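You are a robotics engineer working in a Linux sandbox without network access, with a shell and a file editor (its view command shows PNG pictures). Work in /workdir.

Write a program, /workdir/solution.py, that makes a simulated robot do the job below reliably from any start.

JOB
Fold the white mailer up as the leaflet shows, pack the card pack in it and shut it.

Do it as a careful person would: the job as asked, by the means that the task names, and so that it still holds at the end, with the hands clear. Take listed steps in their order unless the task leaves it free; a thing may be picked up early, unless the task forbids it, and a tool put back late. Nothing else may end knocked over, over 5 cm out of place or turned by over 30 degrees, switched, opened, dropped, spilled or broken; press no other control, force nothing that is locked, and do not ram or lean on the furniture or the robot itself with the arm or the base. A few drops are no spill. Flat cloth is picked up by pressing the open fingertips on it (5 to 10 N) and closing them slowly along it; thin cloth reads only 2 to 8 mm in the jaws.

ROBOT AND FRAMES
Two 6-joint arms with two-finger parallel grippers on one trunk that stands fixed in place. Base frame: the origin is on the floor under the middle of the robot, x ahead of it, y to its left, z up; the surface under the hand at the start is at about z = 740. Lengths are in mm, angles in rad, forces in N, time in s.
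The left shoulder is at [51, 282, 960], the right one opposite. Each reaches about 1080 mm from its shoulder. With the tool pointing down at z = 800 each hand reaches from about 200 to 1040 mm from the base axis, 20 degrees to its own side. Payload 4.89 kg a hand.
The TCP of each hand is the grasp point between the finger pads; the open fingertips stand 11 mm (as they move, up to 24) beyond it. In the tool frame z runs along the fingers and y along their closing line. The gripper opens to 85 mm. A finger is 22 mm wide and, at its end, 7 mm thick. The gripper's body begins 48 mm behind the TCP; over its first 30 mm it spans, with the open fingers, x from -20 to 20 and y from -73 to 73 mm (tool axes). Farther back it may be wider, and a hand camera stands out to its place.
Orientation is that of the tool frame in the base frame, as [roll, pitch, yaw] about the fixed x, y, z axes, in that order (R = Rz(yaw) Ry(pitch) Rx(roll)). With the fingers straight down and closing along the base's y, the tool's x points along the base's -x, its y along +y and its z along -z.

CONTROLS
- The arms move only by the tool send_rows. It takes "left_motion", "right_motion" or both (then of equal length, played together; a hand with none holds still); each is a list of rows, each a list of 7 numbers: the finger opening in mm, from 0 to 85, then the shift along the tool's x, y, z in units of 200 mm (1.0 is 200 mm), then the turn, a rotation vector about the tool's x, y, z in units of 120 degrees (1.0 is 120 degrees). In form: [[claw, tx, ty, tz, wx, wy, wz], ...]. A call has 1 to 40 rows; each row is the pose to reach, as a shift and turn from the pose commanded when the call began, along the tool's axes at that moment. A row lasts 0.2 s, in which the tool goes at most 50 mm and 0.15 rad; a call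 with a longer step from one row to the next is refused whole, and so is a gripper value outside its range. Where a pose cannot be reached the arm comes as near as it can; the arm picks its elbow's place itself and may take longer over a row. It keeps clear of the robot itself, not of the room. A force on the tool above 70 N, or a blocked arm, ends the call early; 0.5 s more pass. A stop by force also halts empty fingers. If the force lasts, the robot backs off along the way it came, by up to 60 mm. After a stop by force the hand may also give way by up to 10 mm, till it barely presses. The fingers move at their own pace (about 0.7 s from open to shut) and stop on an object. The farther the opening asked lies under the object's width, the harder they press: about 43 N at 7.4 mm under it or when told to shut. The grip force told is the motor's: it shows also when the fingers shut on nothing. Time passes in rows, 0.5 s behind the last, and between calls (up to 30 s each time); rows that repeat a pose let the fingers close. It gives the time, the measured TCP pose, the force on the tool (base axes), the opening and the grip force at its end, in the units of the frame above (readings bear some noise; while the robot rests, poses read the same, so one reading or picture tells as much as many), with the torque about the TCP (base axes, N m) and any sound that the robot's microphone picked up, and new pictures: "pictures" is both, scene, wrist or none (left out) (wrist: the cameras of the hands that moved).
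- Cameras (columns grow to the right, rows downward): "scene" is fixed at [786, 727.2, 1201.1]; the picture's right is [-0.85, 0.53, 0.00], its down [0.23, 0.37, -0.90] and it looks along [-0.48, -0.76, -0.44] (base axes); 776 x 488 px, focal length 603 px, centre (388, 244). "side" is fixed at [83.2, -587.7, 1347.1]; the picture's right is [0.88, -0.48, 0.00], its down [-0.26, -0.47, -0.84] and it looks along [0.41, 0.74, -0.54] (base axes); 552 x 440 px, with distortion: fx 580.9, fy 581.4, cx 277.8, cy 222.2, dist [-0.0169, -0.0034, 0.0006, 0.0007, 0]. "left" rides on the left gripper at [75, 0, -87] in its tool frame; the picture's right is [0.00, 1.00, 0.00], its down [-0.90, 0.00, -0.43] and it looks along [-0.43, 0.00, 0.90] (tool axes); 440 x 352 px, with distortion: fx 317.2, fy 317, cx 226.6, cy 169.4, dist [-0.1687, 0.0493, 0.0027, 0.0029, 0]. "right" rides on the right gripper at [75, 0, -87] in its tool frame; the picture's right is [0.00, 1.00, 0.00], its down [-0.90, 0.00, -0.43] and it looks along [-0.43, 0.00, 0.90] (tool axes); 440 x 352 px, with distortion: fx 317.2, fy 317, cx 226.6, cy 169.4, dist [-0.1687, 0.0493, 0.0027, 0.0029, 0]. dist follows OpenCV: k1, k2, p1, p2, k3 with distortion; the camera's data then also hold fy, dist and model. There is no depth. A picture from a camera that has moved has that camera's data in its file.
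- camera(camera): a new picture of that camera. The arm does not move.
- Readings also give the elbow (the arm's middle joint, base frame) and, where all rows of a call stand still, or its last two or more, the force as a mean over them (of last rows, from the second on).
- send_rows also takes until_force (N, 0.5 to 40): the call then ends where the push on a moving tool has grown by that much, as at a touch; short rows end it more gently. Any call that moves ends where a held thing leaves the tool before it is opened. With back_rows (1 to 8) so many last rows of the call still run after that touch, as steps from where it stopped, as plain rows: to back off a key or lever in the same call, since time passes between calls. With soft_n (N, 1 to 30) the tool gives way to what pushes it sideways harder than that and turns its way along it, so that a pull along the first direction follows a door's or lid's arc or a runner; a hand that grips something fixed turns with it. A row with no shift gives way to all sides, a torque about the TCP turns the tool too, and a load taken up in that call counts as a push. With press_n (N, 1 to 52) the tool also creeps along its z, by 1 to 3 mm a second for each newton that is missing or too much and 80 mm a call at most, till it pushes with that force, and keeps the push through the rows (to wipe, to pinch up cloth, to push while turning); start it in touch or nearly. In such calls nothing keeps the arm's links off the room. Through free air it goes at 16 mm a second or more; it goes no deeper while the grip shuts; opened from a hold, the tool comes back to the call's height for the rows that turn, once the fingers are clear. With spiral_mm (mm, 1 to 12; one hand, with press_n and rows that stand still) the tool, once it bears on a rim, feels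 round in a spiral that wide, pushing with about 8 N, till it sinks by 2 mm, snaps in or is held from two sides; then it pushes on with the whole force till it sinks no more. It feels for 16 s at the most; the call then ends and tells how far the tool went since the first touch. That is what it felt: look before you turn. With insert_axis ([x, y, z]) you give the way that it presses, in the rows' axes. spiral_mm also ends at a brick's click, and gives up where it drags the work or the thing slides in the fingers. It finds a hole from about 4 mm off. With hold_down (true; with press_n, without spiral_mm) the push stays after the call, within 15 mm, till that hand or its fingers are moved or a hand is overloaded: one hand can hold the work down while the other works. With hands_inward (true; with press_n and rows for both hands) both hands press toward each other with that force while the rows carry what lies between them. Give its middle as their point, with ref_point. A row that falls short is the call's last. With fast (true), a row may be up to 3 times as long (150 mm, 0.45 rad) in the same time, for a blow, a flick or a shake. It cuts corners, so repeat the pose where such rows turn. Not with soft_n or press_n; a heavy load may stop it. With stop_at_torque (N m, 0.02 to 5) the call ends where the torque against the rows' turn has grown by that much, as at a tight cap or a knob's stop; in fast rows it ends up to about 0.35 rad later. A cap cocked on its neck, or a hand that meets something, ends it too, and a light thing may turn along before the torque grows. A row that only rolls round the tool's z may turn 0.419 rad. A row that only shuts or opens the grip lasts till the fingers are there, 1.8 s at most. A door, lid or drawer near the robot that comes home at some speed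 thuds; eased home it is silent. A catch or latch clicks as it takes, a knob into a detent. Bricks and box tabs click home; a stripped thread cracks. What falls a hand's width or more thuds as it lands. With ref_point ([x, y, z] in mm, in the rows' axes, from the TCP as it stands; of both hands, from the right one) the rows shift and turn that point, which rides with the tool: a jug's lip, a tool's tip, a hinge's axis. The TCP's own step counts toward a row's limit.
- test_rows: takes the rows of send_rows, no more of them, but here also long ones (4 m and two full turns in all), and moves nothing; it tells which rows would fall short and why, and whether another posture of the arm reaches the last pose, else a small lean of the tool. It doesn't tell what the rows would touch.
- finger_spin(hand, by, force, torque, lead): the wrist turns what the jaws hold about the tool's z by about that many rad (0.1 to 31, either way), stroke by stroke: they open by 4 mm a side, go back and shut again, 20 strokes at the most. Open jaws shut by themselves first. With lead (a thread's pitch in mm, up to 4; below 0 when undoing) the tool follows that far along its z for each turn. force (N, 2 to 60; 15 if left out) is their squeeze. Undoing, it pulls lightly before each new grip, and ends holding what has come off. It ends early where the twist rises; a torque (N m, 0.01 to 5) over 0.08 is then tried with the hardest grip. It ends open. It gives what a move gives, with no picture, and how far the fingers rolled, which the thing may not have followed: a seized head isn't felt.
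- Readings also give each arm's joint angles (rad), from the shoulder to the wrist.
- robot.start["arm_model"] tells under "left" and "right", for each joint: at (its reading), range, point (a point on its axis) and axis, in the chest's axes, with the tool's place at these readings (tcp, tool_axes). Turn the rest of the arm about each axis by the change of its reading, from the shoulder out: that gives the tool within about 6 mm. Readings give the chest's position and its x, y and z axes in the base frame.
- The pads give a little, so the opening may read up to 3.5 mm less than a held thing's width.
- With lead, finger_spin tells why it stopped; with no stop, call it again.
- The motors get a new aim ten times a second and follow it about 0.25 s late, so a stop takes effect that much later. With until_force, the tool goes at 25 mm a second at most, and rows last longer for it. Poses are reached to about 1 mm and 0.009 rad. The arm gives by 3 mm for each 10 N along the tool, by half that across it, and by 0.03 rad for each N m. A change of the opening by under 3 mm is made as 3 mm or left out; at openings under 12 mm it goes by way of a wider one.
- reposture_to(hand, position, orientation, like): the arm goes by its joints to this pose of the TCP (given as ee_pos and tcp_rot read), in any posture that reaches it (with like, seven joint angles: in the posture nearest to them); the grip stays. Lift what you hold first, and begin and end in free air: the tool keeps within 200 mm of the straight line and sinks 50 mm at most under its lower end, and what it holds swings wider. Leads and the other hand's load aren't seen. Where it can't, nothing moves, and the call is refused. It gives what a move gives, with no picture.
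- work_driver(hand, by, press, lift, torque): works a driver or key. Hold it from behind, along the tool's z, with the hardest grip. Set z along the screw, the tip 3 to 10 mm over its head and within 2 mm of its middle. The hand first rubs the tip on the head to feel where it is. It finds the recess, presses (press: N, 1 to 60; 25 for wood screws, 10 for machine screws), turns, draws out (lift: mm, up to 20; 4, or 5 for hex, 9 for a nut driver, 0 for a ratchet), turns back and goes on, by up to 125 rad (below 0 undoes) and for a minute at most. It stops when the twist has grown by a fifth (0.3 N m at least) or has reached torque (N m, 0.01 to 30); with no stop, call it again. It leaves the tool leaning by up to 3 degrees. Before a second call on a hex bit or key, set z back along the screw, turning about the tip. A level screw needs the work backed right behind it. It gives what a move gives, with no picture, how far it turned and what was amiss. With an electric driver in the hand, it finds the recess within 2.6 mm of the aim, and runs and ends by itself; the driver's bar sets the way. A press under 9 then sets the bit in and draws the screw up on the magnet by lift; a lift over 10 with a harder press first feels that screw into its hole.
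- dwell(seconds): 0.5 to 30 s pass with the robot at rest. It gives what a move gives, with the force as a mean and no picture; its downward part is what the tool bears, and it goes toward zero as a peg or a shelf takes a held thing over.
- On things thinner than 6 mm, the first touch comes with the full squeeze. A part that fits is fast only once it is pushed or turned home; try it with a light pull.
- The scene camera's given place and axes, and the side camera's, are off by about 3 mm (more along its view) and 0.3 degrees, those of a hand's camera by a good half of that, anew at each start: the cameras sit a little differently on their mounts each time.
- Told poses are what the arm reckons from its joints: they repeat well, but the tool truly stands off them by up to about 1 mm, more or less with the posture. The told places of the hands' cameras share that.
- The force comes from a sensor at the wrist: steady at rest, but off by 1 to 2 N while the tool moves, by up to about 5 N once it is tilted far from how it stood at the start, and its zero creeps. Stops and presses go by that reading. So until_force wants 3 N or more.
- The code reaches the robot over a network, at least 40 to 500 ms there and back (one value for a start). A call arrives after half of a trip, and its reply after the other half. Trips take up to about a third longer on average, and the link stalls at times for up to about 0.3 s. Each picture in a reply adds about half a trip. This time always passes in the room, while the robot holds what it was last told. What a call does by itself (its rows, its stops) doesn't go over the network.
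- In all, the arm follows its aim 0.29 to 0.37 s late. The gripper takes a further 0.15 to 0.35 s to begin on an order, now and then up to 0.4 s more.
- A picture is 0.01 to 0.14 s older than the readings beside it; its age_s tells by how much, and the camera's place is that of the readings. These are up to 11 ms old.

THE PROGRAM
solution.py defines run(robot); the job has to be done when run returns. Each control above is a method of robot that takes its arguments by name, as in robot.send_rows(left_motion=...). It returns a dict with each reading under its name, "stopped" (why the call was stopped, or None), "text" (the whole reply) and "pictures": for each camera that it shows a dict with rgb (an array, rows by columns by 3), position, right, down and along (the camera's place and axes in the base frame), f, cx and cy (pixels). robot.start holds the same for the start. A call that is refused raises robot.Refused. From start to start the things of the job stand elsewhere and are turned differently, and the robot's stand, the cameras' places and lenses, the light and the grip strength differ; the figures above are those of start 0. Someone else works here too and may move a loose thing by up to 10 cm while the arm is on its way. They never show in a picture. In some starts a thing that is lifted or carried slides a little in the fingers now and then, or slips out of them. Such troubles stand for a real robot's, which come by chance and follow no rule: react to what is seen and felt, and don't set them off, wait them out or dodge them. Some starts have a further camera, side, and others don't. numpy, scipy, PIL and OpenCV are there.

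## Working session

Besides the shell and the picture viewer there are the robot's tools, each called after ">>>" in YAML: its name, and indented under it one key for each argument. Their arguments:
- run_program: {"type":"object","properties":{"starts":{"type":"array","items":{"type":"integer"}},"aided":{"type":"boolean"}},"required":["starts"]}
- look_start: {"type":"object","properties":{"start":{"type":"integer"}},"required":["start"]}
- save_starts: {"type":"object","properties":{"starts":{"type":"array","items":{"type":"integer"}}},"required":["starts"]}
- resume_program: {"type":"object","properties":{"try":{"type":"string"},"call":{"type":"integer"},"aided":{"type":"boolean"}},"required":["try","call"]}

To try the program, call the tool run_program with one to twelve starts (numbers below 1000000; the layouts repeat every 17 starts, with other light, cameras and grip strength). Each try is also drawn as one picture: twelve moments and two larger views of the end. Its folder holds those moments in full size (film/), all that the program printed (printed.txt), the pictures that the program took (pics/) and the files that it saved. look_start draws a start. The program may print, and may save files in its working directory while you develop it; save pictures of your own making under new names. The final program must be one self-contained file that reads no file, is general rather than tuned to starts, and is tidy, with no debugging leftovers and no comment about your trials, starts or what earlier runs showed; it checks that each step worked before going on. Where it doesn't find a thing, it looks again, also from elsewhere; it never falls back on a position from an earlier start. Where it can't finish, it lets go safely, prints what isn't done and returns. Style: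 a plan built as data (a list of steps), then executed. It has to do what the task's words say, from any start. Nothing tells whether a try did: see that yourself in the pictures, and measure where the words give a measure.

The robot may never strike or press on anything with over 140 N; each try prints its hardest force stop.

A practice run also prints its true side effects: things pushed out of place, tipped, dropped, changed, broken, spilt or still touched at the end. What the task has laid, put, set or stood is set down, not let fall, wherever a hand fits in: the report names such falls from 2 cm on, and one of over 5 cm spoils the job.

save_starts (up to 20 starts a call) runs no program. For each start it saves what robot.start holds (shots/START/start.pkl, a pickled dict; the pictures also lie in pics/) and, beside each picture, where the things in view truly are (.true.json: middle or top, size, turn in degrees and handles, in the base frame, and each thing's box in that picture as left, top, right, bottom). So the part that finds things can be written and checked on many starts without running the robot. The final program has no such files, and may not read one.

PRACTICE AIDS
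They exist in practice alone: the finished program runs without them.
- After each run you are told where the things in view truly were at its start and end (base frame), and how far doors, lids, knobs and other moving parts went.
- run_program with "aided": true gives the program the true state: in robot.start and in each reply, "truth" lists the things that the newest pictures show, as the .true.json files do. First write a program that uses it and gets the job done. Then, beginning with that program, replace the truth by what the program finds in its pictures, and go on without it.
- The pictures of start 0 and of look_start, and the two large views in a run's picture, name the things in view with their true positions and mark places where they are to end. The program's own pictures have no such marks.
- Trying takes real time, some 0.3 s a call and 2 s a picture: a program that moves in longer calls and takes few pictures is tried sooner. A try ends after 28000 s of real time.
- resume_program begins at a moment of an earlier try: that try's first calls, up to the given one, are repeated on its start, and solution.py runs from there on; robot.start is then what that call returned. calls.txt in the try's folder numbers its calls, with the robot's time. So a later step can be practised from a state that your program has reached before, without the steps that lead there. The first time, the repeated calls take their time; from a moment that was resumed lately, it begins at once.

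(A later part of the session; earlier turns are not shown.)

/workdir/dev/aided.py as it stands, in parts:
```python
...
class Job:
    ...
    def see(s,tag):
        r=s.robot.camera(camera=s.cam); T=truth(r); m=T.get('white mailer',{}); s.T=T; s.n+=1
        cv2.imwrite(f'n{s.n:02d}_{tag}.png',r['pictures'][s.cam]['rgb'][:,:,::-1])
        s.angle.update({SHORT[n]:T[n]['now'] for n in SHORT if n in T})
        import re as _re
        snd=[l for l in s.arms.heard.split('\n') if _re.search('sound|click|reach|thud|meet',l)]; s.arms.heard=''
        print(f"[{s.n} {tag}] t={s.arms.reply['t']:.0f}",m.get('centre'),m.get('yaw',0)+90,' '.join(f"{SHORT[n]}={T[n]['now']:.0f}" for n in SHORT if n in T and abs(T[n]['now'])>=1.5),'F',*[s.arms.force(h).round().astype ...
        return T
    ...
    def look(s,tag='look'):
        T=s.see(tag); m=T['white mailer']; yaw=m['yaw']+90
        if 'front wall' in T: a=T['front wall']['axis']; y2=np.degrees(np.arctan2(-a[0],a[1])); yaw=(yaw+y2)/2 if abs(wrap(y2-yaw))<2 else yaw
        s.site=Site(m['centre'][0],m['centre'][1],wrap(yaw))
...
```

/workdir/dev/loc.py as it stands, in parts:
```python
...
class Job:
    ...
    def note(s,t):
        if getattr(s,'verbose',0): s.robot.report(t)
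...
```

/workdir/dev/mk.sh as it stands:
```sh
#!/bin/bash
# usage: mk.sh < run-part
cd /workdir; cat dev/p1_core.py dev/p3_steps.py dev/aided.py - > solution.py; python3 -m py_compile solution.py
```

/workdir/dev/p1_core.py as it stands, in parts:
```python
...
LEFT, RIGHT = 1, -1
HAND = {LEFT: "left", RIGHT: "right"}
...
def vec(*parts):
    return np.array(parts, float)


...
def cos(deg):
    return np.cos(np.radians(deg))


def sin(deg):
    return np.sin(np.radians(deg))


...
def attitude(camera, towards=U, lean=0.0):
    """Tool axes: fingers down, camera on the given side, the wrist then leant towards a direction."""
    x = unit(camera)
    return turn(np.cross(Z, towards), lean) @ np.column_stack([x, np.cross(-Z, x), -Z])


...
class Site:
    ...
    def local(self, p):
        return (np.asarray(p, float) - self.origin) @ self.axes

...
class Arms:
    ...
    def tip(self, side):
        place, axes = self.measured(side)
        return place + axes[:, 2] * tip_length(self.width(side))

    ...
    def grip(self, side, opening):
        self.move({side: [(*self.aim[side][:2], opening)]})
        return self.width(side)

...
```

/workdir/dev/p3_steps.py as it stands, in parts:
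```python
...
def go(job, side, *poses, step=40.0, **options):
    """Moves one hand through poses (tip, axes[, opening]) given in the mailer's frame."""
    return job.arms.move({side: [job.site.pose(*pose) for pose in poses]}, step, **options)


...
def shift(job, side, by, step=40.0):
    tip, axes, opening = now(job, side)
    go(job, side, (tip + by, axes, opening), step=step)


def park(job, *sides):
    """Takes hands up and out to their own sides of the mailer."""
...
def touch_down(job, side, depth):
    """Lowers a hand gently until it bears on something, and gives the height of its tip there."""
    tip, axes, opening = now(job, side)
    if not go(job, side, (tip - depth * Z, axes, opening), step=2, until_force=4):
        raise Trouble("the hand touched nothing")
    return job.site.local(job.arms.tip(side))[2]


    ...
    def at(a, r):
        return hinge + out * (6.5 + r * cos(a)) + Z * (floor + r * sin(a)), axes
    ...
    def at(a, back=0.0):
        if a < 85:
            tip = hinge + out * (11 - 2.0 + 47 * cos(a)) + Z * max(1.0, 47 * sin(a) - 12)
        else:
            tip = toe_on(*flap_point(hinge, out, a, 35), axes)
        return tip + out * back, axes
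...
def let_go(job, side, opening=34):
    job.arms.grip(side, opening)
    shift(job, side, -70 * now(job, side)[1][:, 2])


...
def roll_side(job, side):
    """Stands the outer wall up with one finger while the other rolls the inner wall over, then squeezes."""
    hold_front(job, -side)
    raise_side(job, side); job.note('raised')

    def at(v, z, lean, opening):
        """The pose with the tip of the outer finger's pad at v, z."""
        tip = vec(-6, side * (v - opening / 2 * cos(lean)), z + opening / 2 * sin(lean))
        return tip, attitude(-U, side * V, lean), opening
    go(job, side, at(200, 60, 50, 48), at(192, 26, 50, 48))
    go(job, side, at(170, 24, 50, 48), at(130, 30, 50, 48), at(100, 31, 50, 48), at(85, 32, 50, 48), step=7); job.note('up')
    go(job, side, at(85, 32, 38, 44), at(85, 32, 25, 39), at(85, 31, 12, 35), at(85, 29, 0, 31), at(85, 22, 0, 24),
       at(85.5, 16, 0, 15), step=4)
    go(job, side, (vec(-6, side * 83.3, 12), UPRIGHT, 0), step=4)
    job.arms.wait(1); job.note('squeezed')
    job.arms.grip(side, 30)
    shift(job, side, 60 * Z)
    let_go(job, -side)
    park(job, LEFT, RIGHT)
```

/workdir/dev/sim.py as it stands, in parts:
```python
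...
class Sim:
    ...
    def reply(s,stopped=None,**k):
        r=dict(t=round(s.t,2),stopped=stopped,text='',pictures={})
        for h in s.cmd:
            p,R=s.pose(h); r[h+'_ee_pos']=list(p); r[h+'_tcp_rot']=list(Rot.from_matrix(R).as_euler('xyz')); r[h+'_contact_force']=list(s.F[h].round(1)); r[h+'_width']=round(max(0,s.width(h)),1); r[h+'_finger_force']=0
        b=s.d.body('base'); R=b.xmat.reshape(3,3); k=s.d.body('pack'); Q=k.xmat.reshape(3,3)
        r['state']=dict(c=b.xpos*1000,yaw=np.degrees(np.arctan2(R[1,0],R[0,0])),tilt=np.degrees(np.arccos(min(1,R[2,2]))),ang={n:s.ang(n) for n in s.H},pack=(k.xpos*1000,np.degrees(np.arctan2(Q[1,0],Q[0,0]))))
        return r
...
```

>>> resume_program:
  try: "019_start13"
  call: 95
  aided: true

```text
start 13: the program ran to its end; ended at 285 s after 29 calls; force stops 0; side effects: card mailer front is still touched; picture: runs/021_start13/film.png
truly, at the start (base frame, mm): white mailer middle [439.0, 173.0, 741.0], turned -93.0 degrees; card pack middle [502.0, -143.0, 752.0], turned -71.0 degrees; white mailer inside top [443.0, 173.0, 742.0], turned -93.0 degrees; white mailer right lid wing middle [584.0, 71.0, 741.0], turned to 0.0 degrees (shut 90.0, open 0.0); white mailer right back ear middle [506.0, 64.0, 741.0], turned to 0.0 degrees (shut 90.0, open 0.0); white mailer right inner wall middle [431.0, 13.0, 741.0], turned to 0.0 degrees (shut 90.0, open 0.0); white mailer left inner wall middle [447.0, 333.0, 741.0], turned to 0.0 degrees (shut 90.0, open 0.0); white mailer right wall top middle [432.0, 38.0, 741.0], turned to -0.0 degrees (shut 90.0, open 0.0); white mailer left wall top middle [446.0, 308.0, 741.0], turned to -0.0 degrees (shut 90.0, open 0.0); white mailer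 left back ear middle [517.0, 274.0, 741.0], turned to 0.0 degrees (shut 90.0, open 0.0); white mailer right outer wall middle [433.0, 64.0, 741.0], turned to -0.0 degrees (shut 90.0, open 0.0); mailer leaflet middle [818.0, 147.0, 873.0], turned -109.0 degrees; white mailer tuck flap middle [657.0, 162.0, 741.0], turned to -0.0 degrees (shut 90.0, open 0.0); white mailer left outer wall middle [444.0, 282.0, 741.0], turned to -0.0 degrees (shut 90.0, open 0.0); white mailer lid middle [586.0, 166.0, 741.0], turned to -0.0 degrees (shut 90.0, open 0.0); white mailer left lid wing middle [593.0, 260.0, 741.0], turned to 0.0 degrees (shut 90.0, open 0.0)
truly, at the end (base frame, mm): white mailer middle [447.0, 175.0, 743.0], turned -91.0 degrees; card pack middle [502.0, -143.0, 752.0], turned -71.0 degrees; white mailer inside top [451.0, 175.0, 744.0], turned -91.0 degrees; white mailer right inner wall middle [446.0, 94.0, 769.0], turned to 96.0 degrees (shut 90.0, open 0.0); white mailer right outer wall middle [446.0, 89.0, 768.0], turned to 89.4 degrees (shut 90.0, open 0.0); white mailer right wall top middle [446.0, 92.0, 792.0], turned to 83.0 degrees (shut 90.0, open 0.0); white mailer right front ear middle [417.0, 92.0, 767.0], turned to 89.4 degrees (shut 90.0, open 0.0); white mailer left front ear middle [419.0, 261.0, 763.0], turned to 84.5 degrees (shut 90.0, open 0.0); white mailer front wall middle [396.0, 176.0, 766.0], turned to 89.4 degrees (shut 90.0, open 0.0); white mailer left outer wall middle [449.0, 284.0, 741.0], turned to 1.2 degrees (shut 90.0, open 0.0); white mailer left back ear middle [480.0, 261.0, 765.0], turned to 81.3 degrees (shut 90.0, open 0.0); white mailer right lid wing middle [508.0, 81.0, 843.0], turned to 0.1 degrees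 (shut 90.0, open 0.0); white mailer back wall middle [501.0, 175.0, 766.0], turned to 83.9 degrees (shut 90.0, open 0.0); white mailer left wall top middle [449.0, 310.0, 741.0], turned to 1.1 degrees (shut 90.0, open 0.0); white mailer lid middle [509.0, 176.0, 839.0], turned to -0.1 degrees (shut 90.0, open 0.0); white mailer left inner wall middle [449.0, 335.0, 742.0], turned to -0.0 degrees (shut 90.0, open 0.0)
truly, parts that move: white mailer right lid wing turns from 90 (shut) to 0 (open) degrees: 0 at the start, 0 to 0.2 on the way, 0.1 at the end; white mailer right back ear turns from 90 (shut) to 0 (open) degrees: 0 at the start, 0 to 155.8 on the way, 89.4 at the end; white mailer right inner wall turns from 90 (shut) to 0 (open) degrees: 0 at the start, 0 to 106.6 on the way, 96 at the end; white mailer left inner wall turns from 90 (shut) to 0 (open) degrees: 0 at the start, 0 to 0 on the way, -0 at the end; white mailer right wall top turns from 90 (shut) to 0 (open) degrees: -0 at the start, -0 to 89.4 on the way, 83 at the end; white mailer left wall top turns from 90 (shut) to 0 (open) degrees: -0 at the start, -0 to 2.3 on the way, 1.1 at the end; white mailer left back ear turns from 90 (shut) to 0 (open) degrees: 0 at the start, -1.8 to 154.4 on the way, 81.3 at the end; white mailer right outer wall turns from 90 (shut) to 0 (open) degrees: -0 at the start, -3.8 to 90.6 on the way, 89.4 at the end
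[1 look] t=250 [447.0, 174.0, 741.0] -1.0 F=89 B=80 lfe=84 rfe=90 lbe=81 rbe=90 rO=90 rT=33 rI=25 F [0 2 0] [ 3 -2  2] w 2 48
[2 w36] t=252 [447.0, 175.0, 741.0] -1.0 F=89 B=80 lfe=84 rfe=92 lbe=81 rbe=91 rO=91 rT=40 rI=26 F [0 3 0] [ 4 -3  4] w 2 35
[ -7.  -74.   46.1] 1.6
[3 w26] t=255 [447.0, 175.0, 741.0] -1.0 F=89 B=80 lfe=84 rfe=90 lbe=81 rbe=92 rO=90 rT=55 rI=27 F [0 2 0] [ 3 -3  3] w 2 26
[ -6.8 -76.9  42.4] 2.1
[4 w20] t=256 [447.0, 175.0, 741.0] -1.0 F=89 B=81 lfe=84 rfe=90 lbe=81 rbe=94 rO=90 rT=74 rI=26 F [0 2 0] [ 4 -3  4] w 2 19
[ -6.3 -79.4  40.5] 4.8
[5 w16] t=259 [447.0, 175.0, 741.0] -1.0 F=89 B=82 lfe=84 rfe=89 lbe=81 rbe=92 rO=89 rT=80 rI=35 F [0 2 1] [ 2 -4  6] w 2 16
[ -6.4 -81.   39.4] 10.6
[6 w12] t=261 [447.0, 175.0, 742.0] -1.0 F=89 B=83 lfe=84 rfe=89 lbe=81 rbe=89 rO=88 rT=85 rI=52 F [1 1 1] [ 3 -1  6] w 2 16
[ -6.6 -81.6  37.6] 19.2
[7 rolled] t=266 [448.0, 176.0, 741.0] 0.0 F=89 B=84 lfe=84 rfe=90 lbe=81 rbe=90 rO=90 rT=89 rI=68 F [0 1 0] [-2 -2  2] w 2 17
[8 w12] t=269 [447.0, 176.0, 741.0] -1.0 F=89 B=84 lfe=84 rfe=90 lbe=81 rbe=89 rO=90 rT=75 rI=94 F [0 2 0] [ 0 -2  3] w 2 7
[9 w8] t=271 [447.0, 176.0, 741.0] -1.0 F=89 B=84 lfe=84 rfe=89 lbe=81 rbe=89 rO=90 rT=74 rI=104 F [0 1 0] [ 0 -2  3] w 2 8
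[10 w5] t=274 [447.0, 175.0, 741.0] -1.0 F=89 B=84 lfe=84 rfe=90 lbe=81 rbe=89 rO=90 rT=79 rI=102 F [0 0 0] [-1  0  7] w 2 6
7.3
[11 down] t=275 [447.0, 175.0, 741.0] -1.0 F=89 B=84 lfe=84 rfe=89 lbe=81 rbe=89 rO=90 rT=82 rI=98 F [1 0 0] [-1  1  9] w 2 6
[ -5.3 -83.   13.4] 8.0
[12 down] t=277 [447.0, 175.0, 741.0] -1.0 F=89 B=84 lfe=84 rfe=89 lbe=81 rbe=89 rO=90 rT=84 rI=96 F [1 0 0] [0 2 9] w 2 6
[ -5.6 -82.8   9.4] 7.2
[13 down] t=279 [447.0, 175.0, 741.0] -1.0 F=89 B=84 lfe=84 rfe=90 lbe=81 rbe=89 rO=90 rT=86 rI=94 F [0 0 0] [ 1 -1  8] w 2 6
[ -5.8 -82.8   4.5] 7.7
[14 g30] t=284 [447.0, 175.0, 743.0] -1.0 F=89 B=84 lfe=84 rfe=89 lbe=81 rbe=89 rO=89 rT=83 rI=96 F [1 0 1] [ 0 -1  0] w 2 30
```

```bash
cd /workdir && cat runs/021_start13/calls.txt | tail -8; python3 - <<'EOF'
import re
s=open('/workdir/dev/aided.py').read()
s=s.replace("""snd=[l for l in s.arms.heard.split('\\n') if _re.search('sound|click|reach|thud|meet',l)]""","""snd=[l for l in s.arms.heard.split('\\n') if l.strip() and not _re.match(r'(t:|left_|right_|chest|left joints|right joints)',l)]; snd=[l[:150] for l in dict.fromkeys(snd) if 'as much as was asked' not in l]""")
open('/workdir/dev/aided.py','w').write(s)
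EOF
dev/mk.sh <<'EOF'

def run(robot):
    job=Job(robot); job.look(); A=job.arms; side=RIGHT
    A.aim[LEFT]=(*A.aim[LEFT][:2],0.0)
    A.grip(RIGHT,30); job.see('g30')
    shift(job,RIGHT,70*Z); job.see('free')
    go(job,side,(vec(0,-83,70),attitude(-V),0),(vec(0,-83,54),attitude(-V),0))
    z=touch_down(job,side,15); print(z); job.see('touch')
    for i in range(4):
        shift(job,RIGHT,-3*Z,step=2); job.see('down'); print(job.site.local(A.tip(RIGHT)).round(1))
    shift(job,RIGHT,60*Z); job.see('free')
    let_go(job,LEFT); park(job,LEFT,RIGHT); job.look()
    roll_side(job,LEFT); job.look()
EOF
```

```text
117 275.5 s camera
118 276.9 s send_rows
119 277.2 s camera
120 278.6 s send_rows
121 278.8 s camera
122 281.9 s send_rows
123 284.3 s send_rows
124 284.5 s camera
```

```bash
cd /workdir && python3 - <<'EOF'
s=open('/workdir/dev/p3_steps.py').read()
a=s.index("    go(job, side, at(85, 32, 38, 44)"); b=s.index("    job.arms.grip(side, 30)\n    shift(job, side, 60 * Z)")
s=s[:a]+"""    go(job, side, *[at(85.5, 32, 50, opening) for opening in (36, 26, 20, 16, 12, 12, 12)], step=3); job.note('strip')
    go(job, side, at(85.5, 32, 50, 24), at(85.5, 32, 35, 26), at(85.5, 32, 20, 24), at(85.5, 32, 8, 22), at(85.5, 30, 0, 18),
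       at(86, 28, 0, 12), at(86, 26, 0, 8), step=3); job.note('rolled')
    go(job, side, at(85.7, 25, 0, 5), at(85.7, 25, 0, 5), at(85.7, 25, 0, 5), step=3); job.note('squeezed')
    go(job, side, at(85.7, 6, 0, 5), step=2); job.note('stroked')
"""+s[b:]
open('/workdir/dev/p3_steps.py','w').write(s)
EOF
dev/mk.sh <<'EOF'

def run(robot):
    job=Job(robot); job.look(); A=job.arms; side=RIGHT
    A.aim[LEFT]=(*A.aim[LEFT][:2],0.0)
    A.grip(RIGHT,30); job.see('g30')
    shift(job,RIGHT,70*Z); job.see('free')
    go(job,side,(vec(0,-83,70),attitude(-U),0),(vec(0,-83,54),attitude(-U),0))
    z=touch_down(job,side,15); print(z); job.see('touch')
    for i in range(4):
        shift(job,RIGHT,-3*Z,step=2); job.see('down'); print(job.site.local(A.tip(RIGHT)).round(1))
    shift(job,RIGHT,60*Z); job.see('free')
    let_go(job,LEFT); park(job,LEFT,RIGHT); job.look()
    roll_side(job,LEFT); job.look()
EOF
```

```text
(no output)
```

>>> resume_program:
  try: "021_start13"
  call: 121
  aided: true

```text
start 13: the program ran to its end; ended at 362 s after 51 calls; force stops 0; side effects: none; picture: runs/022_start13/film.png
truly, at the start (base frame, mm): white mailer middle [439.0, 173.0, 741.0], turned -93.0 degrees; card pack middle [502.0, -143.0, 752.0], turned -71.0 degrees; white mailer inside top [443.0, 173.0, 742.0], turned -93.0 degrees; white mailer right lid wing middle [584.0, 71.0, 741.0], turned to 0.0 degrees (shut 90.0, open 0.0); white mailer right back ear middle [506.0, 64.0, 741.0], turned to 0.0 degrees (shut 90.0, open 0.0); white mailer right inner wall middle [431.0, 13.0, 741.0], turned to 0.0 degrees (shut 90.0, open 0.0); white mailer left inner wall middle [447.0, 333.0, 741.0], turned to 0.0 degrees (shut 90.0, open 0.0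); white mailer right wall top middle [432.0, 38.0, 741.0], turned to -0.0 degrees (shut 90.0, open 0.0); white mailer left wall top middle [446.0, 308.0, 741.0], turned to -0.0 degrees (shut 90.0, open 0.0); white mailer left back ear middle [517.0, 274.0, 741.0], turned to 0.0 degrees (shut 90.0, open 0.0); white mailer right outer wall middle [433.0, 64.0, 741.0], turned to -0.0 degrees (shut 90.0, open 0.0); mailer leaflet middle [818.0, 147.0, 873.0], turned -109.0 degrees; white mailer tuck flap middle [657.0, 162.0, 741.0], turned to -0.0 degrees (shut 90.0, open 0.0); white mailer left outer wall middle [444.0, 282.0, 741.0], turned to -0.0 degrees (shut 90.0, open 0.0); white mailer lid middle [586.0, 166.0, 741.0], turned to -0.0 degrees (shut 90.0, open 0.0); white mailer left lid wing middle [593.0, 260.0, 741.0], turned to 0.0 degrees (shut 90.0, open 0.0)
truly, at the end (base frame, mm): white mailer middle [447.0, 175.0, 741.0], turned -91.0 degrees; card pack middle [502.0, -143.0, 752.0], turned -71.0 degrees; white mailer inside top [451.0, 175.0, 742.0], turned -91.0 degrees; white mailer right lid wing middle [499.0, 79.0, 840.0], turned to 0.1 degrees (shut 90.0, open 0.0); white mailer left lid wing middle [503.0, 268.0, 840.0], turned to 0.4 degrees (shut 90.0, open 0.0); white mailer left wall top middle [449.0, 289.0, 780.0], turned to 60.0 degrees (shut 90.0, open 0.0); white mailer left inner wall middle [449.0, 269.0, 795.0], turned to 33.7 degrees (shut 90.0, open 0.0); white mailer right wall top middle [445.0, 91.0, 788.0], turned to 95.8 degrees (shut 90.0, open 0.0); white mailer left outer wall middle [449.0, 275.0, 760.0], turned to 51.5 degrees (shut 90.0, open 0.0); white mailer right outer wall middle [445.0, 89.0, 765.0], turned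 to 89.4 degrees (shut 90.0, open 0.0); white mailer left front ear middle [419.0, 260.0, 763.0], turned to 86.7 degrees (shut 90.0, open 0.0); white mailer right front ear middle [416.0, 92.0, 763.0], turned to 89.4 degrees (shut 90.0, open 0.0); white mailer right inner wall middle [445.0, 94.0, 765.0], turned to 83.3 degrees (shut 90.0, open 0.0); white mailer left back ear middle [479.0, 259.0, 764.0], turned to 85.8 degrees (shut 90.0, open 0.0); white mailer right back ear middle [475.0, 91.0, 764.0], turned to 89.4 degrees (shut 90.0, open 0.0); white mailer tuck flap middle [503.0, 173.0, 908.0], turned to 0.4 degrees (shut 90.0, open 0.0)
truly, parts that move: white mailer right lid wing turns from 90 (shut) to 0 (open) degrees: 0 at the start, 0 to 0.1 on the way, 0.1 at the end; white mailer right back ear turns from 90 (shut) to 0 (open) degrees: 0 at the start, 0 to 94.4 on the way, 89.4 at the end; white mailer right inner wall turns from 90 (shut) to 0 (open) degrees: 0 at the start, 0 to 106.6 on the way, 83.3 at the end; white mailer left inner wall turns from 90 (shut) to 0 (open) degrees: 0 at the start, 0 to 59 on the way, 33.7 at the end; white mailer right wall top turns from 90 (shut) to 0 (open) degrees: -0 at the start, -0 to 95.9 on the way, 95.8 at the end; white mailer left wall top turns from 90 (shut) to 0 (open) degrees: -0 at the start, -0 to 103.4 on the way, 60 at the end; white mailer left back ear turns from 90 (shut) to 0 (open) degrees: 0 at the start, 0 to 90.1 on the way, 85.8 at the end; white mailer right outer wall turns from 90 (shut) to 0 (open) degrees: -0 at the start, -0 to 90.6 on the way, 89.4 at the end
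7.0, 175.0, 741.0] -1.0 F=89 B=84 lfe=84 rfe=90 lbe=81 rbe=89 rO=90 rT=87 rI=94 F [1 0 0] [ 1 -1  8] w 2 6
[2 g30] t=281 [447.0, 175.0, 741.0] -1.0 F=89 B=84 lfe=84 rfe=89 lbe=81 rbe=89 rO=89 rT=86 rI=93 F [0 0 0] [ 0 -1  0] w 2 30
[3 free] t=283 [447.0, 175.0, 741.0] -1.0 F=89 B=84 lfe=84 rfe=89 lbe=81 rbe=89 rO=89 rT=86 rI=93 F [1 0 0] [ 0 -1  1] w 2 30
48.700333191179645
[4 touch] t=287 [447.0, 175.0, 741.0] -1.0 F=89 B=88 lfe=84 rfe=89 lbe=81 rbe=89 rO=89 rT=88 rI=91 F [0 0 0] [ 0 -1  1] w 2 0 heard: click
[5 down] t=288 [447.0, 175.0, 741.0] -1.0 F=89 B=88 lfe=84 rfe=90 lbe=81 rbe=90 rO=90 rT=88 rI=91 F [0 0 0] [-1 -1  7] w 2 0
[ -0.3 -83.2  48.4]
[6 down] t=290 [447.0, 175.0, 741.0] -1.0 F=89 B=88 lfe=84 rfe=90 lbe=81 rbe=90 rO=90 rT=89 rI=90 F [1 0 0] [-2 -2 12] w 2 0
[  0.1 -82.5  48.2]
[7 down] t=292 [447.0, 175.0, 741.0] -1.0 F=89 B=88 lfe=84 rfe=90 lbe=81 rbe=90 rO=90 rT=95 rI=84 F [ 1  0 -1] [-3 -3 18] w 2 0
[  0.2 -82.3  47.8]
[8 down] t=294 [447.0, 175.0, 741.0] -1.0 F=89 B=88 lfe=84 rfe=90 lbe=81 rbe=90 rO=90 rT=96 rI=83 F [2 0 0] [-4 -3 25] w 2 0
[  0.3 -82.4  47.7]
[9 free] t=295 [447.0, 175.0, 741.0] -1.0 F=89 lfe=84 rfe=89 lbe=81 rbe=89 rO=89 rT=96 rI=83 F [0 0 0] [ 0 -1  0] w 2 0
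[10 look] t=302 [447.0, 175.0, 741.0] -1.0 lfe=84 rfe=89 lbe=81 rbe=89 rO=89 rT=96 rI=83 F [0 0 0] [ 0 -1  0] w 34 0
[11 under] t=319 [448.0, 174.0, 752.0] -1.0 F=90 B=88 lfe=84 rfe=89 lbe=81 rbe=89 lO=8 rO=89 lT=4 rT=96 lI=4 rI=83 F [-1  1  0] [ 2 -1  1] w 0 2
[12 raised] t=328 [447.0, 175.0, 741.0] -1.0 F=90 B=88 lfe=86 rfe=89 lbe=84 rbe=89 lO=43 rO=89 rT=96 rI=83 F [0 0 0] [ 2 -1  2] w 0 2
[13 up] t=336 [447.0, 175.0, 741.0] -1.0 F=90 B=88 lfe=90 rfe=89 lbe=90 rbe=89 lO=90 rO=89 lT=34 rT=96 lI=26 rI=83 F [0 1 2] [ 2 -2  0] w 48 2
[14 strip] t=340 [447.0, 174.0, 741.0] -2.0 F=90 B=88 lfe=90 rfe=89 lbe=90 rbe=89 lO=90 rO=89 lT=102 rT=96 lI=26 rI=83 F [ 0 -3 16] [ 4 -2  1] w 14 2
[15 rolled] t=345 [447.0, 174.0, 741.0] -2.0 F=89 B=88 lfe=90 rfe=89 lbe=90 rbe=89 lO=90 rO=89 lT=103 rT=96 lI=57 rI=83 F [-2 -5 15] [ 4 -2  0] w 12 2
[16 squeezed] t=347 [447.0, 174.0, 741.0] -2.0 F=89 B=88 lfe=89 rfe=89 lbe=89 rbe=89 lO=89 rO=89 lT=102 rT=96 lI=59 rI=83 F [-3 -7 18] [ 3 -1  0] w 12 2
[17 stroked] t=350 [447.0, 174.0, 741.0] -2.0 F=89 B=88 lfe=89 rfe=89 lbe=89 rbe=89 lO=89 rO=89 lT=103 rT=96 lI=59 rI=83 F [-9 -5 59] [ 6  0 -2] w 13 2
[18 look] t=361 [447.0, 175.0, 741.0] -1.0 lfe=87 rfe=89 lbe=86 rbe=89 lO=52 rO=89 lT=60 rT=96 lI=34 rI=83 F [ 0 -1  0] [1 0 0] w 30 34
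```

```bash
cd /workdir; grep -n . runs/022_start13/calls.txt | sed -n '150,165p'
dev/mk.sh <<'EOF'

def run(robot):
    job=Job(robot); job.look(); A=job.arms; side=LEFT
    A.aim[RIGHT]=(*A.aim[RIGHT][:2],0.0)
    def at(v, z, lean, opening):
        tip = vec(-6, side * (v - opening / 2 * cos(lean)), z + opening / 2 * sin(lean))
        return tip, attitude(-U, side * V, lean), opening
    go(job, side, at(85, 32, 38, 44), at(85, 32, 25, 39), at(85, 31, 12, 35), at(85, 29, 0, 31), at(85, 26, 0, 24), at(85.5, 24, 0, 15),at(86, 24, 0, 9), step=4); job.see('rolled')
    for w in (5,4,3,2):
        go(job,side,at(83.3+w/2,24,0,w),at(83.3+w/2,24,0,w),at(83.3+w/2,24,0,w),step=3); job.see('w%d'%w); print(A.reply['left_finger_force'])
        go(job,side,at(83.3+w/2,6,0,w),step=2); job.see('stroked'); print(job.site.local(A.tip(side)).round(1))
        go(job,side,at(83.3+5,10,0,10),step=3); job.see('loose')
        go(job,side,at(83.3+5,24,0,10),step=5)
    A.grip(side,30); job.see('g30')
EOF
```

```text
150:150 318.9 s send_rows
151:151 319.3 s camera
152:152 320.9 s send_rows
153:153 325.2 s send_rows
154:154 327.6 s send_rows
155:155 327.9 s camera
156:156 331.5 s send_rows
157:157 336.0 s send_rows
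158:158 336.3 s camera
159:159 340.1 s send_rows
160:160 340.5 s camera
161:161 345.3 s send_rows
162:162 345.6 s camera
163:163 347.2 s send_rows
164:164 347.5 s camera
165:165 350.5 s send_rows
```

>>> resume_program:
  try: "022_start13"
  call: 158
  aided: true

```text
start 13: the program crashed; ended at 348 s after 8 calls; force stops 1, the hardest at 70 N; side effects: card mailer front is still touched; card mailer left side is still touched; card mailer left inner is still touched; picture: runs/023_start13/film.png
truly, at the start (base frame, mm): white mailer middle [439.0, 173.0, 741.0], turned -93.0 degrees; card pack middle [502.0, -143.0, 752.0], turned -71.0 degrees; white mailer inside top [443.0, 173.0, 742.0], turned -93.0 degrees; white mailer right lid wing middle [584.0, 71.0, 741.0], turned to 0.0 degrees (shut 90.0, open 0.0); white mailer right back ear middle [506.0, 64.0, 741.0], turned to 0.0 degrees (shut 90.0, open 0.0); white mailer right inner wall middle [431.0, 13.0, 741.0], turned to 0.0 degrees (shut 90.0, open 0.0); white mailer left inner wall middle [447.0, 333.0, 741.0], turned to 0.0 degrees (shut 90.0, open 0.0); white mailer right wall top middle [432.0, 38.0, 741.0], turned to -0.0 degrees (shut 90.0, open 0.0); white mailer left wall top middle [446.0, 308.0, 741.0], turned to -0.0 degrees (shut 90.0, open 0.0); white mailer left back ear middle [517.0, 274.0, 741.0], turned to 0.0 degrees (shut 90.0, open 0.0); white mailer right outer wall middle [433.0, 64.0, 741.0], turned to -0.0 degrees (shut 90.0, open 0.0); mailer leaflet middle [818.0, 147.0, 873.0], turned -109.0 degrees; white mailer tuck flap middle [657.0, 162.0, 741.0], turned to -0.0 degrees (shut 90.0, open 0.0); white mailer left outer wall middle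 [444.0, 282.0, 741.0], turned to -0.0 degrees (shut 90.0, open 0.0); white mailer lid middle [586.0, 166.0, 741.0], turned to -0.0 degrees (shut 90.0, open 0.0); white mailer left lid wing middle [593.0, 260.0, 741.0], turned to 0.0 degrees (shut 90.0, open 0.0)
truly, at the end (base frame, mm): white mailer middle [448.0, 175.0, 741.0], turned -91.0 degrees; white mailer inside top [452.0, 175.0, 742.0], turned -91.0 degrees; white mailer left wall top middle [450.0, 260.0, 789.0], turned to 85.9 degrees (shut 90.0, open 0.0); white mailer left inner wall middle [450.0, 252.0, 766.0], turned to 82.5 degrees (shut 90.0, open 0.0); white mailer left outer wall middle [450.0, 262.0, 765.0], turned to 88.9 degrees (shut 90.0, open 0.0); white mailer left front ear middle [420.0, 260.0, 763.0], turned to 89.4 degrees (shut 90.0, open 0.0); white mailer left back ear middle [480.0, 258.0, 764.0], turned to 89.4 degrees (shut 90.0, open 0.0); white mailer right front ear middle [416.0, 93.0, 763.0], turned to 89.4 degrees (shut 90.0, open 0.0); white mailer front wall middle [396.0, 177.0, 764.0], turned to 89.3 degrees (shut 90.0, open 0.0); white mailer right inner wall middle [446.0, 95.0, 765.0], turned to 83.3 degrees (shut 90.0, open 0.0); white mailer right wall top middle [446.0, 92.0, 788.0], turned to 95.8 degrees (shut 90.0, open 0.0); white mailer right outer wall middle [446.0, 89.0, 765.0], turned to 89.4 degrees (shut 90.0, open 0.0); white mailer left lid wing middle [504.0, 269.0, 840.0], turned to 0.4 degrees (shut 90.0, open 0.0); white mailer back wall middle [500.0, 174.0, 765.0], turned to 88.1 degrees (shut 90.0, open 0.0); white mailer lid middle [502.0, 174.0, 838.0], turned to -0.1 degrees (shut 90.0, open 0.0); white mailer tuck flap middle [505.0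, 174.0, 908.0], turned to 0.4 degrees (shut 90.0, open 0.0)
truly, parts that move: white mailer right lid wing turns from 90 (shut) to 0 (open) degrees: 0 at the start, 0 to 0 on the way, 0 at the end; white mailer right back ear turns from 90 (shut) to 0 (open) degrees: 0 at the start, 0 to 0 on the way, 0 at the end; white mailer right inner wall turns from 90 (shut) to 0 (open) degrees: 0 at the start, 0 to 94.1 on the way, 83.3 at the end; white mailer left inner wall turns from 90 (shut) to 0 (open) degrees: 0 at the start, 0 to 82.5 on the way, 82.5 at the end; white mailer right wall top turns from 90 (shut) to 0 (open) degrees: -0 at the start, -0 to 95.9 on the way, 95.8 at the end; white mailer left wall top turns from 90 (shut) to 0 (open) degrees: -0 at the start, -0 to 97.4 on the way, 85.9 at the end; white mailer left back ear turns from 90 (shut) to 0 (open) degrees: 0 at the start, 0 to 90.1 on the way, 89.4 at the end; white mailer right outer wall turns from 90 (shut) to 0 (open) degrees: -0 at the start, -0 to 90.6 on the way, 89.4 at the end
[1 look] t=336 [447.0, 175.0, 741.0] -1.0 F=90 B=88 lfe=90 rfe=89 lbe=90 lO=90 rO=89 lT=34 rT=96 lI=26 rI=83 F [0 1 2] [ 2 -3  0] w 48 2
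[2 rolled] t=341 [448.0, 175.0, 741.0] -1.0 F=89 B=88 lfe=89 rfe=89 lbe=89 lO=89 rO=89 lT=97 rT=96 lI=66 rI=83 F [0 0 2] [ 3 -1 -1] w 13 2
[3 w5] t=343 [448.0, 176.0, 741.0] -1.0 F=89 B=88 lfe=89 rfe=89 lbe=89 lO=89 rO=89 lT=93 rT=96 lI=73 rI=83 F [-1 -3  2] [ 3  1 -1] w 12 2
37.8
[4 stroked] t=346 [448.0, 176.0, 741.0] -1.0 F=89 B=88 lfe=89 rfe=89 lbe=89 lO=89 rO=89 lT=92 rT=96 lI=74 rI=83 F [-10   0  53] [ 5  3 -3] w 12 2
[-6.1 81.9 24.6]
Traceback (most recent call last):
  File "solution.py", line 428, in run
    go(job,side,at(83.3+5,10,0,10),step=3); job.see('loose')
    ~~^^^^^^^^^^^^^^^^^^^^^^^^^^^^^^^^^^^^
  File "solution.py", line 188, in go
    return job.arms.move({side: [job.site.pose(*pose) for pose in poses]}, step, **options)
           ~~~~~~~~~~~~~^^^^^^^^^^^^^^^^^^^^^^^^^^^^^^^^^^^^^^^^^^^^^^^^^^^^^^^^^^^^^^^^^^^
  File "solution.py", line 159, in move
    raise Trouble("a move was stopped: " + stopped)
<run_path>.Trouble: a move was stopped: stopped in row 2 (left hand): the force on the tool passed its limit at 70 N (the readings are from after the stop); the commanded pose is now the measured one
```

```bash
cd /workdir
cat > tmp/x.py <<'EOF'

def run(robot):
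    job=Job(robot); job.look(); A=job.arms; side=SIDE
    A.aim[-side]=(*A.aim[-side][:2],0.0)
    def at(v, z, lean, opening):
        tip = vec(-6, side * (v - opening / 2 * cos(lean)), z + opening / 2 * sin(lean))
        return tip, attitude(-U, side * V, lean), opening
    go(job, side, at(85.5, 30, 38, 48), at(85.5, 27, 25, 45), at(85.5, 22, 12, 41), step=4); job.see('a')
    go(job, side, at(85.5, 14, 0, 36), at(85.5,10,0,30), step=4); job.see('deep')
    go(job, side, *[at(86,z,0,w) for w,z in ((26,12),(22,14),(19,16),(16,18))], step=4); job.see('w16')
    go(job, side, *[at(86,z,0,w) for w,z in ((12,21),(12,23),(8,25),(8,27),(8,29))], step=4); job.see('w8')
    for w in (5,):
        go(job,side,at(83.3+w/2,29,0,w),at(83.3+w/2,29,0,w),at(83.3+w/2,29,0,w),step=3); job.see('w%d'%w); print(A.reply[HAND[side]+'_finger_force'])
        go(job,side,at(83.3+w/2,5,0,w),step=2,until_force=25); job.see('stroked'); print(job.site.local(A.tip(side)).round(1))
    A.grip(side,30); job.see('g30')
EOF
sed s/SIDE/LEFT/ tmp/x.py | dev/mk.sh
```

```text
(no output)
```

>>> resume_program:
  try: "022_start13"
  call: 158
  aided: true

```text
start 13: the program ran to its end; ended at 360 s after 17 calls; force stops 0; side effects: card mailer front is still touched; picture: runs/024_start13/film.png
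truly, at the start (base frame, mm): white mailer middle [439.0, 173.0, 741.0], turned -93.0 degrees; card pack middle [502.0, -143.0, 752.0], turned -71.0 degrees; white mailer inside top [443.0, 173.0, 742.0], turned -93.0 degrees; white mailer right lid wing middle [584.0, 71.0, 741.0], turned to 0.0 degrees (shut 90.0, open 0.0); white mailer right back ear middle [506.0, 64.0, 741.0], turned to 0.0 degrees (shut 90.0, open 0.0); white mailer right inner wall middle [431.0, 13.0, 741.0], turned to 0.0 degrees (shut 90.0, open 0.0); white mailer left inner wall middle [447.0, 333.0, 741.0], turned to 0.0 degrees (shut 90.0, open 0.0); white mailer right wall top middle [432.0, 38.0, 741.0], turned to -0.0 degrees (shut 90.0, open 0.0); white mailer left wall top middle [446.0, 308.0, 741.0], turned to -0.0 degrees (shut 90.0, open 0.0); white mailer left back ear middle [517.0, 274.0, 741.0], turned to 0.0 degrees (shut 90.0, open 0.0); white mailer right outer wall middle [433.0, 64.0, 741.0], turned to -0.0 degrees (shut 90.0, open 0.0); mailer leaflet middle [818.0, 147.0, 873.0], turned -109.0 degrees; white mailer tuck flap middle [657.0, 162.0, 741.0], turned to -0.0 degrees (shut 90.0, open 0.0); white mailer left outer wall middle [444.0, 282.0, 741.0], turned to -0.0 degrees (shut 90.0, open 0.0); white mailer lid middle [586.0, 166.0, 741.0], turned to -0.0 degrees (shut 90.0, open 0.0); white mailer left lid wing middle [593.0, 260.0, 741.0], turned to 0.0 degrees (shut 90.0, open 0.0)
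truly, at the end (base frame, mm): white mailer middle [448.0, 174.0, 744.0], turned -91.0 degrees; card pack middle [502.0, -143.0, 752.0], turned -71.0 degrees; white mailer inside top [452.0, 174.0, 745.0], turned -91.0 degrees; white mailer left inner wall middle [450.0, 254.0, 768.0], turned to 90.1 degrees (shut 90.0, open 0.0); white mailer left outer wall middle [450.0, 260.0, 768.0], turned to 89.4 degrees (shut 90.0, open 0.0); white mailer left wall top middle [450.0, 257.0, 791.0], turned to 89.0 degrees (shut 90.0, open 0.0); white mailer left front ear middle [421.0, 258.0, 766.0], turned to 89.4 degrees (shut 90.0, open 0.0); white mailer front wall middle [397.0, 175.0, 767.0], turned to 88.9 degrees (shut 90.0, open 0.0); white mailer right inner wall middle [446.0, 93.0, 767.0], turned to 83.3 degrees (shut 90.0, open 0.0); white mailer right wall top middle [446.0, 90.0, 790.0], turned to 95.8 degrees (shut 90.0, open 0.0); white mailer right outer wall middle [446.0, 88.0, 767.0], turned to 89.4 degrees (shut 90.0, open 0.0); white mailer right back ear middle [475.0, 89.0, 765.0], turned to 89.4 degrees (shut 90.0, open 0.0); white mailer left lid wing middle [503.0, 266.0, 843.0], turned to 0.4 degrees (shut 90.0, open 0.0); white mailer back wall middle [499.0, 172.0, 767.0], turned to 89.2 degrees (shut 90.0, open 0.0); white mailer lid middle [501.0, 172.0, 840.0], turned to -0.0 degrees (shut 90.0, open 0.0); white mailer right lid wing middle [498.0, 77.0, 842.0], turned to 0.1 degrees (shut 90.0, open 0.0)
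truly, parts that move: white mailer right lid wing turns from 90 (shut) to 0 (open) degrees: 0 at the start, 0 to 0.1 on the way, 0.1 at the end; white mailer right back ear turns from 90 (shut) to 0 (open) degrees: 0 at the start, 0 to 89.4 on the way, 89.4 at the end; white mailer right inner wall turns from 90 (shut) to 0 (open) degrees: 0 at the start, 0 to 83.3 on the way, 83.3 at the end; white mailer left inner wall turns from 90 (shut) to 0 (open) degrees: 0 at the start, 0 to 104.7 on the way, 90.1 at the end; white mailer right wall top turns from 90 (shut) to 0 (open) degrees: -0 at the start, -0 to 95.8 on the way, 95.8 at the end; white mailer left wall top turns from 90 (shut) to 0 (open) degrees: -0 at the start, -0 to 103.2 on the way, 89 at the end; white mailer left back ear turns from 90 (shut) to 0 (open) degrees: 0 at the start, 0 to 0 on the way, 0 at the end; white mailer right outer wall turns from 90 (shut) to 0 (open) degrees: -0 at the start, -0 to 89.4 on the way, 89.4 at the end
[1 look] t=336 [447.0, 175.0, 741.0] -1.0 F=90 B=88 lfe=90 rbe=89 lO=90 rO=89 lT=34 rT=96 lI=26 rI=83 F [0 1 2] [ 2 -3  0] w 48 2
[2 a] t=340 [447.0, 174.0, 741.0] -1.0 F=90 B=88 lfe=90 rbe=89 lO=90 rO=89 lT=91 rT=96 lI=24 rI=83 F [1 2 2] [ 2 -3  1] w 41 2
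[3 deep] t=344 [447.0, 173.0, 741.0] -1.0 F=90 B=88 lfe=90 rbe=89 lO=90 rO=89 lT=103 rT=96 lI=43 rI=83 F [0 0 0] [2 0 1] w 31 2 stopped in row 5 (left hand): the held thing left the tool; the commanded pose is now the measured onet: 344.3
[4 w16] t=346 [448.0, 174.0, 745.0] -1.0 F=91 B=88 lfe=89 rbe=89 lO=89 rO=89 lT=96 rT=96 lI=67 rI=83 F [-1 -1 -4] [ 2 -2  3] w 17 2
[5 w8] t=350 [448.0, 174.0, 747.0] -1.0 F=91 B=88 lfe=90 rbe=89 lO=90 rO=89 lT=74 rT=96 lI=104 rI=83 F [ 0  0 -1] [ 2 -2  1] w 8 2 stopped in row 5 (left hand): the held thing left the tool; the commanded pose is now the measured onet: 350.4
[6 w5] t=353 [448.0, 175.0, 747.0] -1.0 F=91 B=88 lfe=90 rbe=89 lO=90 rO=89 lT=76 rT=96 lI=105 rI=83 F [-2 -4  0] [3 2 1] w 7 2
5.8
[7 stroked] t=357 [447.0, 174.0, 742.0] -1.0 F=89 B=89 lfe=90 rbe=89 lO=90 rO=89 lT=90 rT=96 lI=91 rI=83 F [ 1 -4  6] [ 2  2 -2] w 6 2 heard: click
[-5.1 82.7  7.8]
[8 g30] t=360 [448.0, 174.0, 744.0] -1.0 F=89 B=89 lfe=89 rbe=89 lO=89 rO=89 lT=89 rT=96 lI=90 rI=83 F [0 0 0] [ 2 -1  2] w 30 2
```

```bash
cd /workdir && sed s/SIDE/RIGHT/ tmp/x.py | dev/mk.sh
```

```text
(no output)
```

>>> resume_program:
  try: "019_start13"
  call: 95
  aided: true

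```text
start 13: the program ran to its end; ended at 271 s after 17 calls; force stops 0; side effects: card mailer front is still touched; card mailer right inner is still touched; picture: runs/025_start13/film.png
truly, at the start (base frame, mm): white mailer middle [439.0, 173.0, 741.0], turned -93.0 degrees; card pack middle [502.0, -143.0, 752.0], turned -71.0 degrees; white mailer inside top [443.0, 173.0, 742.0], turned -93.0 degrees; white mailer right lid wing middle [584.0, 71.0, 741.0], turned to 0.0 degrees (shut 90.0, open 0.0); white mailer right back ear middle [506.0, 64.0, 741.0], turned to 0.0 degrees (shut 90.0, open 0.0); white mailer right inner wall middle [431.0, 13.0, 741.0], turned to 0.0 degrees (shut 90.0, open 0.0); white mailer left inner wall middle [447.0, 333.0, 741.0], turned to 0.0 degrees (shut 90.0, open 0.0); white mailer right wall top middle [432.0, 38.0, 741.0], turned to -0.0 degrees (shut 90.0, open 0.0); white mailer left wall top middle [446.0, 308.0, 741.0], turned to -0.0 degrees (shut 90.0, open 0.0); white mailer left back ear middle [517.0, 274.0, 741.0], turned to 0.0 degrees (shut 90.0, open 0.0); white mailer right outer wall middle [433.0, 64.0, 741.0], turned to -0.0 degrees (shut 90.0, open 0.0); mailer leaflet middle [818.0, 147.0, 873.0], turned -109.0 degrees; white mailer tuck flap middle [657.0, 162.0, 741.0], turned to -0.0 degrees (shut 90.0, open 0.0); white mailer left outer wall middle [444.0, 282.0, 741.0], turned to -0.0 degrees (shut 90.0, open 0.0); white mailer lid middle [586.0, 166.0, 741.0], turned to -0.0 degrees (shut 90.0, open 0.0); white mailer left lid wing middle [593.0, 260.0, 741.0], turned to 0.0 degrees (shut 90.0, open 0.0)
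truly, at the end (base frame, mm): white mailer middle [448.0, 175.0, 742.0], turned -91.0 degrees; white mailer inside top [452.0, 175.0, 743.0], turned -91.0 degrees; white mailer right outer wall middle [447.0, 89.0, 765.0], turned to 88.7 degrees (shut 90.0, open 0.0); white mailer right inner wall middle [447.0, 100.0, 769.0], turned to 99.1 degrees (shut 90.0, open 0.0); white mailer right wall top middle [447.0, 91.0, 790.0], turned to 64.5 degrees (shut 90.0, open 0.0); white mailer right front ear middle [417.0, 92.0, 764.0], turned to 89.4 degrees (shut 90.0, open 0.0); white mailer left front ear middle [419.0, 261.0, 764.0], turned to 84.5 degrees (shut 90.0, open 0.0); white mailer front wall middle [396.0, 176.0, 765.0], turned to 88.8 degrees (shut 90.0, open 0.0); white mailer left outer wall middle [449.0, 285.0, 742.0], turned to 0.7 degrees (shut 90.0, open 0.0); white mailer left back ear middle [481.0, 262.0, 766.0], turned to 81.4 degrees (shut 90.0, open 0.0); white mailer back wall middle [502.0, 175.0, 765.0], turned to 82.8 degrees (shut 90.0, open 0.0); white mailer left wall top middle [449.0, 311.0, 743.0], turned to 1.1 degrees (shut 90.0, open 0.0); white mailer left inner wall middle [449.0, 336.0, 744.0], turned to -0.0 degrees (shut 90.0, open 0.0); white mailer lid middle [511.0, 174.0, 837.0], turned to -0.1 degrees (shut 90.0, open 0.0); white mailer left lid wing middle [513.0, 269.0, 840.0], turned to 0.5 degrees (shut 90.0, open 0.0); white mailer tuck flap middle [521.0, 174.0, 907.0], turned to 0.5 degrees (shut 90.0, open 0.0)
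truly, parts that move: white mailer right lid wing turns from 90 (shut) to 0 (open) degrees: 0 at the start, 0 to 0.1 on the way, 0.1 at the end; white mailer right back ear turns from 90 (shut) to 0 (open) degrees: 0 at the start, 0 to 95.1 on the way, 89.2 at the end; white mailer right inner wall turns from 90 (shut) to 0 (open) degrees: 0 at the start, 0 to 112.5 on the way, 99.1 at the end; white mailer left inner wall turns from 90 (shut) to 0 (open) degrees: 0 at the start, 0 to 0 on the way, -0 at the end; white mailer right wall top turns from 90 (shut) to 0 (open) degrees: -0 at the start, -0 to 74.1 on the way, 64.5 at the end; white mailer left wall top turns from 90 (shut) to 0 (open) degrees: -0 at the start, -0 to 1.1 on the way, 1.1 at the end; white mailer left back ear turns from 90 (shut) to 0 (open) degrees: 0 at the start, 0 to 81.4 on the way, 81.4 at the end; white mailer right outer wall turns from 90 (shut) to 0 (open) degrees: -0 at the start, -0 to 90.5 on the way, 88.7 at the end
[1 look] t=250 [447.0, 174.0, 741.0] -1.0 F=89 B=80 lfe=84 rfe=90 lbe=81 rbe=90 rO=90 rT=33 rI=25 F [0 2 0] [ 3 -2  2] w 2 48
[2 a] t=253 [447.0, 175.0, 741.0] -1.0 F=89 B=81 lfe=84 rfe=90 lbe=81 rbe=95 rO=90 rT=74 rI=43 F [-1  4  0] [ 2 -5  3] w 2 40
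[3 deep] t=257 [448.0, 176.0, 742.0] 0.0 F=89 B=82 lfe=84 rfe=90 lbe=81 rbe=92 rO=90 rT=72 rI=76 F [0 3 0] [-1 -4  1] w 2 30 stopped in row 5 (right hand): the held thing left the tool; the commanded pose is now the measured onet: 257.4
[4 w16] t=260 [448.0, 176.0, 745.0] 0.0 F=92 B=82 lfe=84 rfe=90 lbe=81 rbe=92 rO=90 rT=73 rI=93 F [0 3 2] [ 0 -3 -1] w 2 15
[5 w8] t=263 [448.0, 175.0, 745.0] -1.0 F=92 B=82 lfe=84 rfe=90 lbe=81 rbe=89 rO=90 rT=67 rI=110 F [0 0 0] [ 0 -1  0] w 2 8 stopped in row 5 (right hand): the held thing left the tool; the commanded pose is now the measured onet: 262.8
[6 w5] t=265 [447.0, 175.0, 745.0] -1.0 F=92 B=82 lfe=84 rfe=90 lbe=81 rbe=90 rO=90 rT=68 rI=112 F [ 0 -2  0] [0 2 0] w 2 6
23.2
[7 stroked] t=268 [447.0, 175.0, 742.0] -1.0 F=89 B=83 lfe=84 rfe=90 lbe=81 rbe=89 rO=90 rT=74 rI=106 F [ 0  0 -1] [-1  0  6] w 2 6
[ -5.7 -82.9   7.3]
[8 g30] t=271 [448.0, 175.0, 742.0] -1.0 F=89 B=83 lfe=84 rfe=89 lbe=81 rbe=89 rO=89 rT=64 rI=99 F [0 0 0] [0 0 1] w 2 30
```

```bash
cd /workdir && cat > tmp/x.py <<'EOF'

def run(robot):
    job=Job(robot); job.look(); A=job.arms; side=SIDE
    A.aim[-side]=(*A.aim[-side][:2],0.0)
    def at(v, z, lean, opening):
        tip = vec(-6, side * (v - opening / 2 * cos(lean)), z + opening / 2 * sin(lean))
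        return tip, attitude(-U, side * V, lean), opening
    go(job, side, *[at(85.5, 32, 50, opening) for opening in (36, 26, 20, 16, 13, 10, 10, 10)], step=3); job.see('strip'); print(A.reply[HAND[side]+'_finger_force'])
    go(job, side, at(85.5, 32, 50, 28), at(85.5, 30, 38, 34), at(85.5, 27, 25, 36), at(85.5, 22, 12, 36), step=4); job.see('a')
    go(job, side, at(85.5, 14, 0, 33), at(85.5,10,0,30), step=4); job.see('deep')
    go(job, side, *[at(86,z,0,w) for w,z in ((26,11),(22,13),(19,15),(16,17))], step=4); job.see('w16')
    go(job, side, *[at(86,z,0,w) for w,z in ((12,19),(12,21),(8,23),(8,24),(8,25))], step=4); job.see('w8')
    for w in (5,):
        go(job,side,at(83.3+w/2,25,0,w),at(83.3+w/2,25,0,w),at(83.3+w/2,25,0,w),step=3); job.see('w%d'%w); print(A.reply[HAND[side]+'_finger_force'])
        go(job,side,at(83.3+w/2,4,0,w),step=2,until_force=25); job.see('stroked'); print(job.site.local(A.tip(side)).round(1))
    A.grip(side,30); job.see('g30')
    shift(job,side,70*Z)
    go(job,side,(vec(0,side*83,70),attitude(-U),0),(vec(0,side*83,54),attitude(-U),0))
    z=touch_down(job,side,15); print(z); job.see('touch')
    shift(job,side,-3*Z,step=2); job.see('down'); shift(job,side,40*Z); job.see('free')
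EOF
sed s/SIDE/RIGHT/ tmp/x.py | dev/mk.sh
```

```text
(no output)
```

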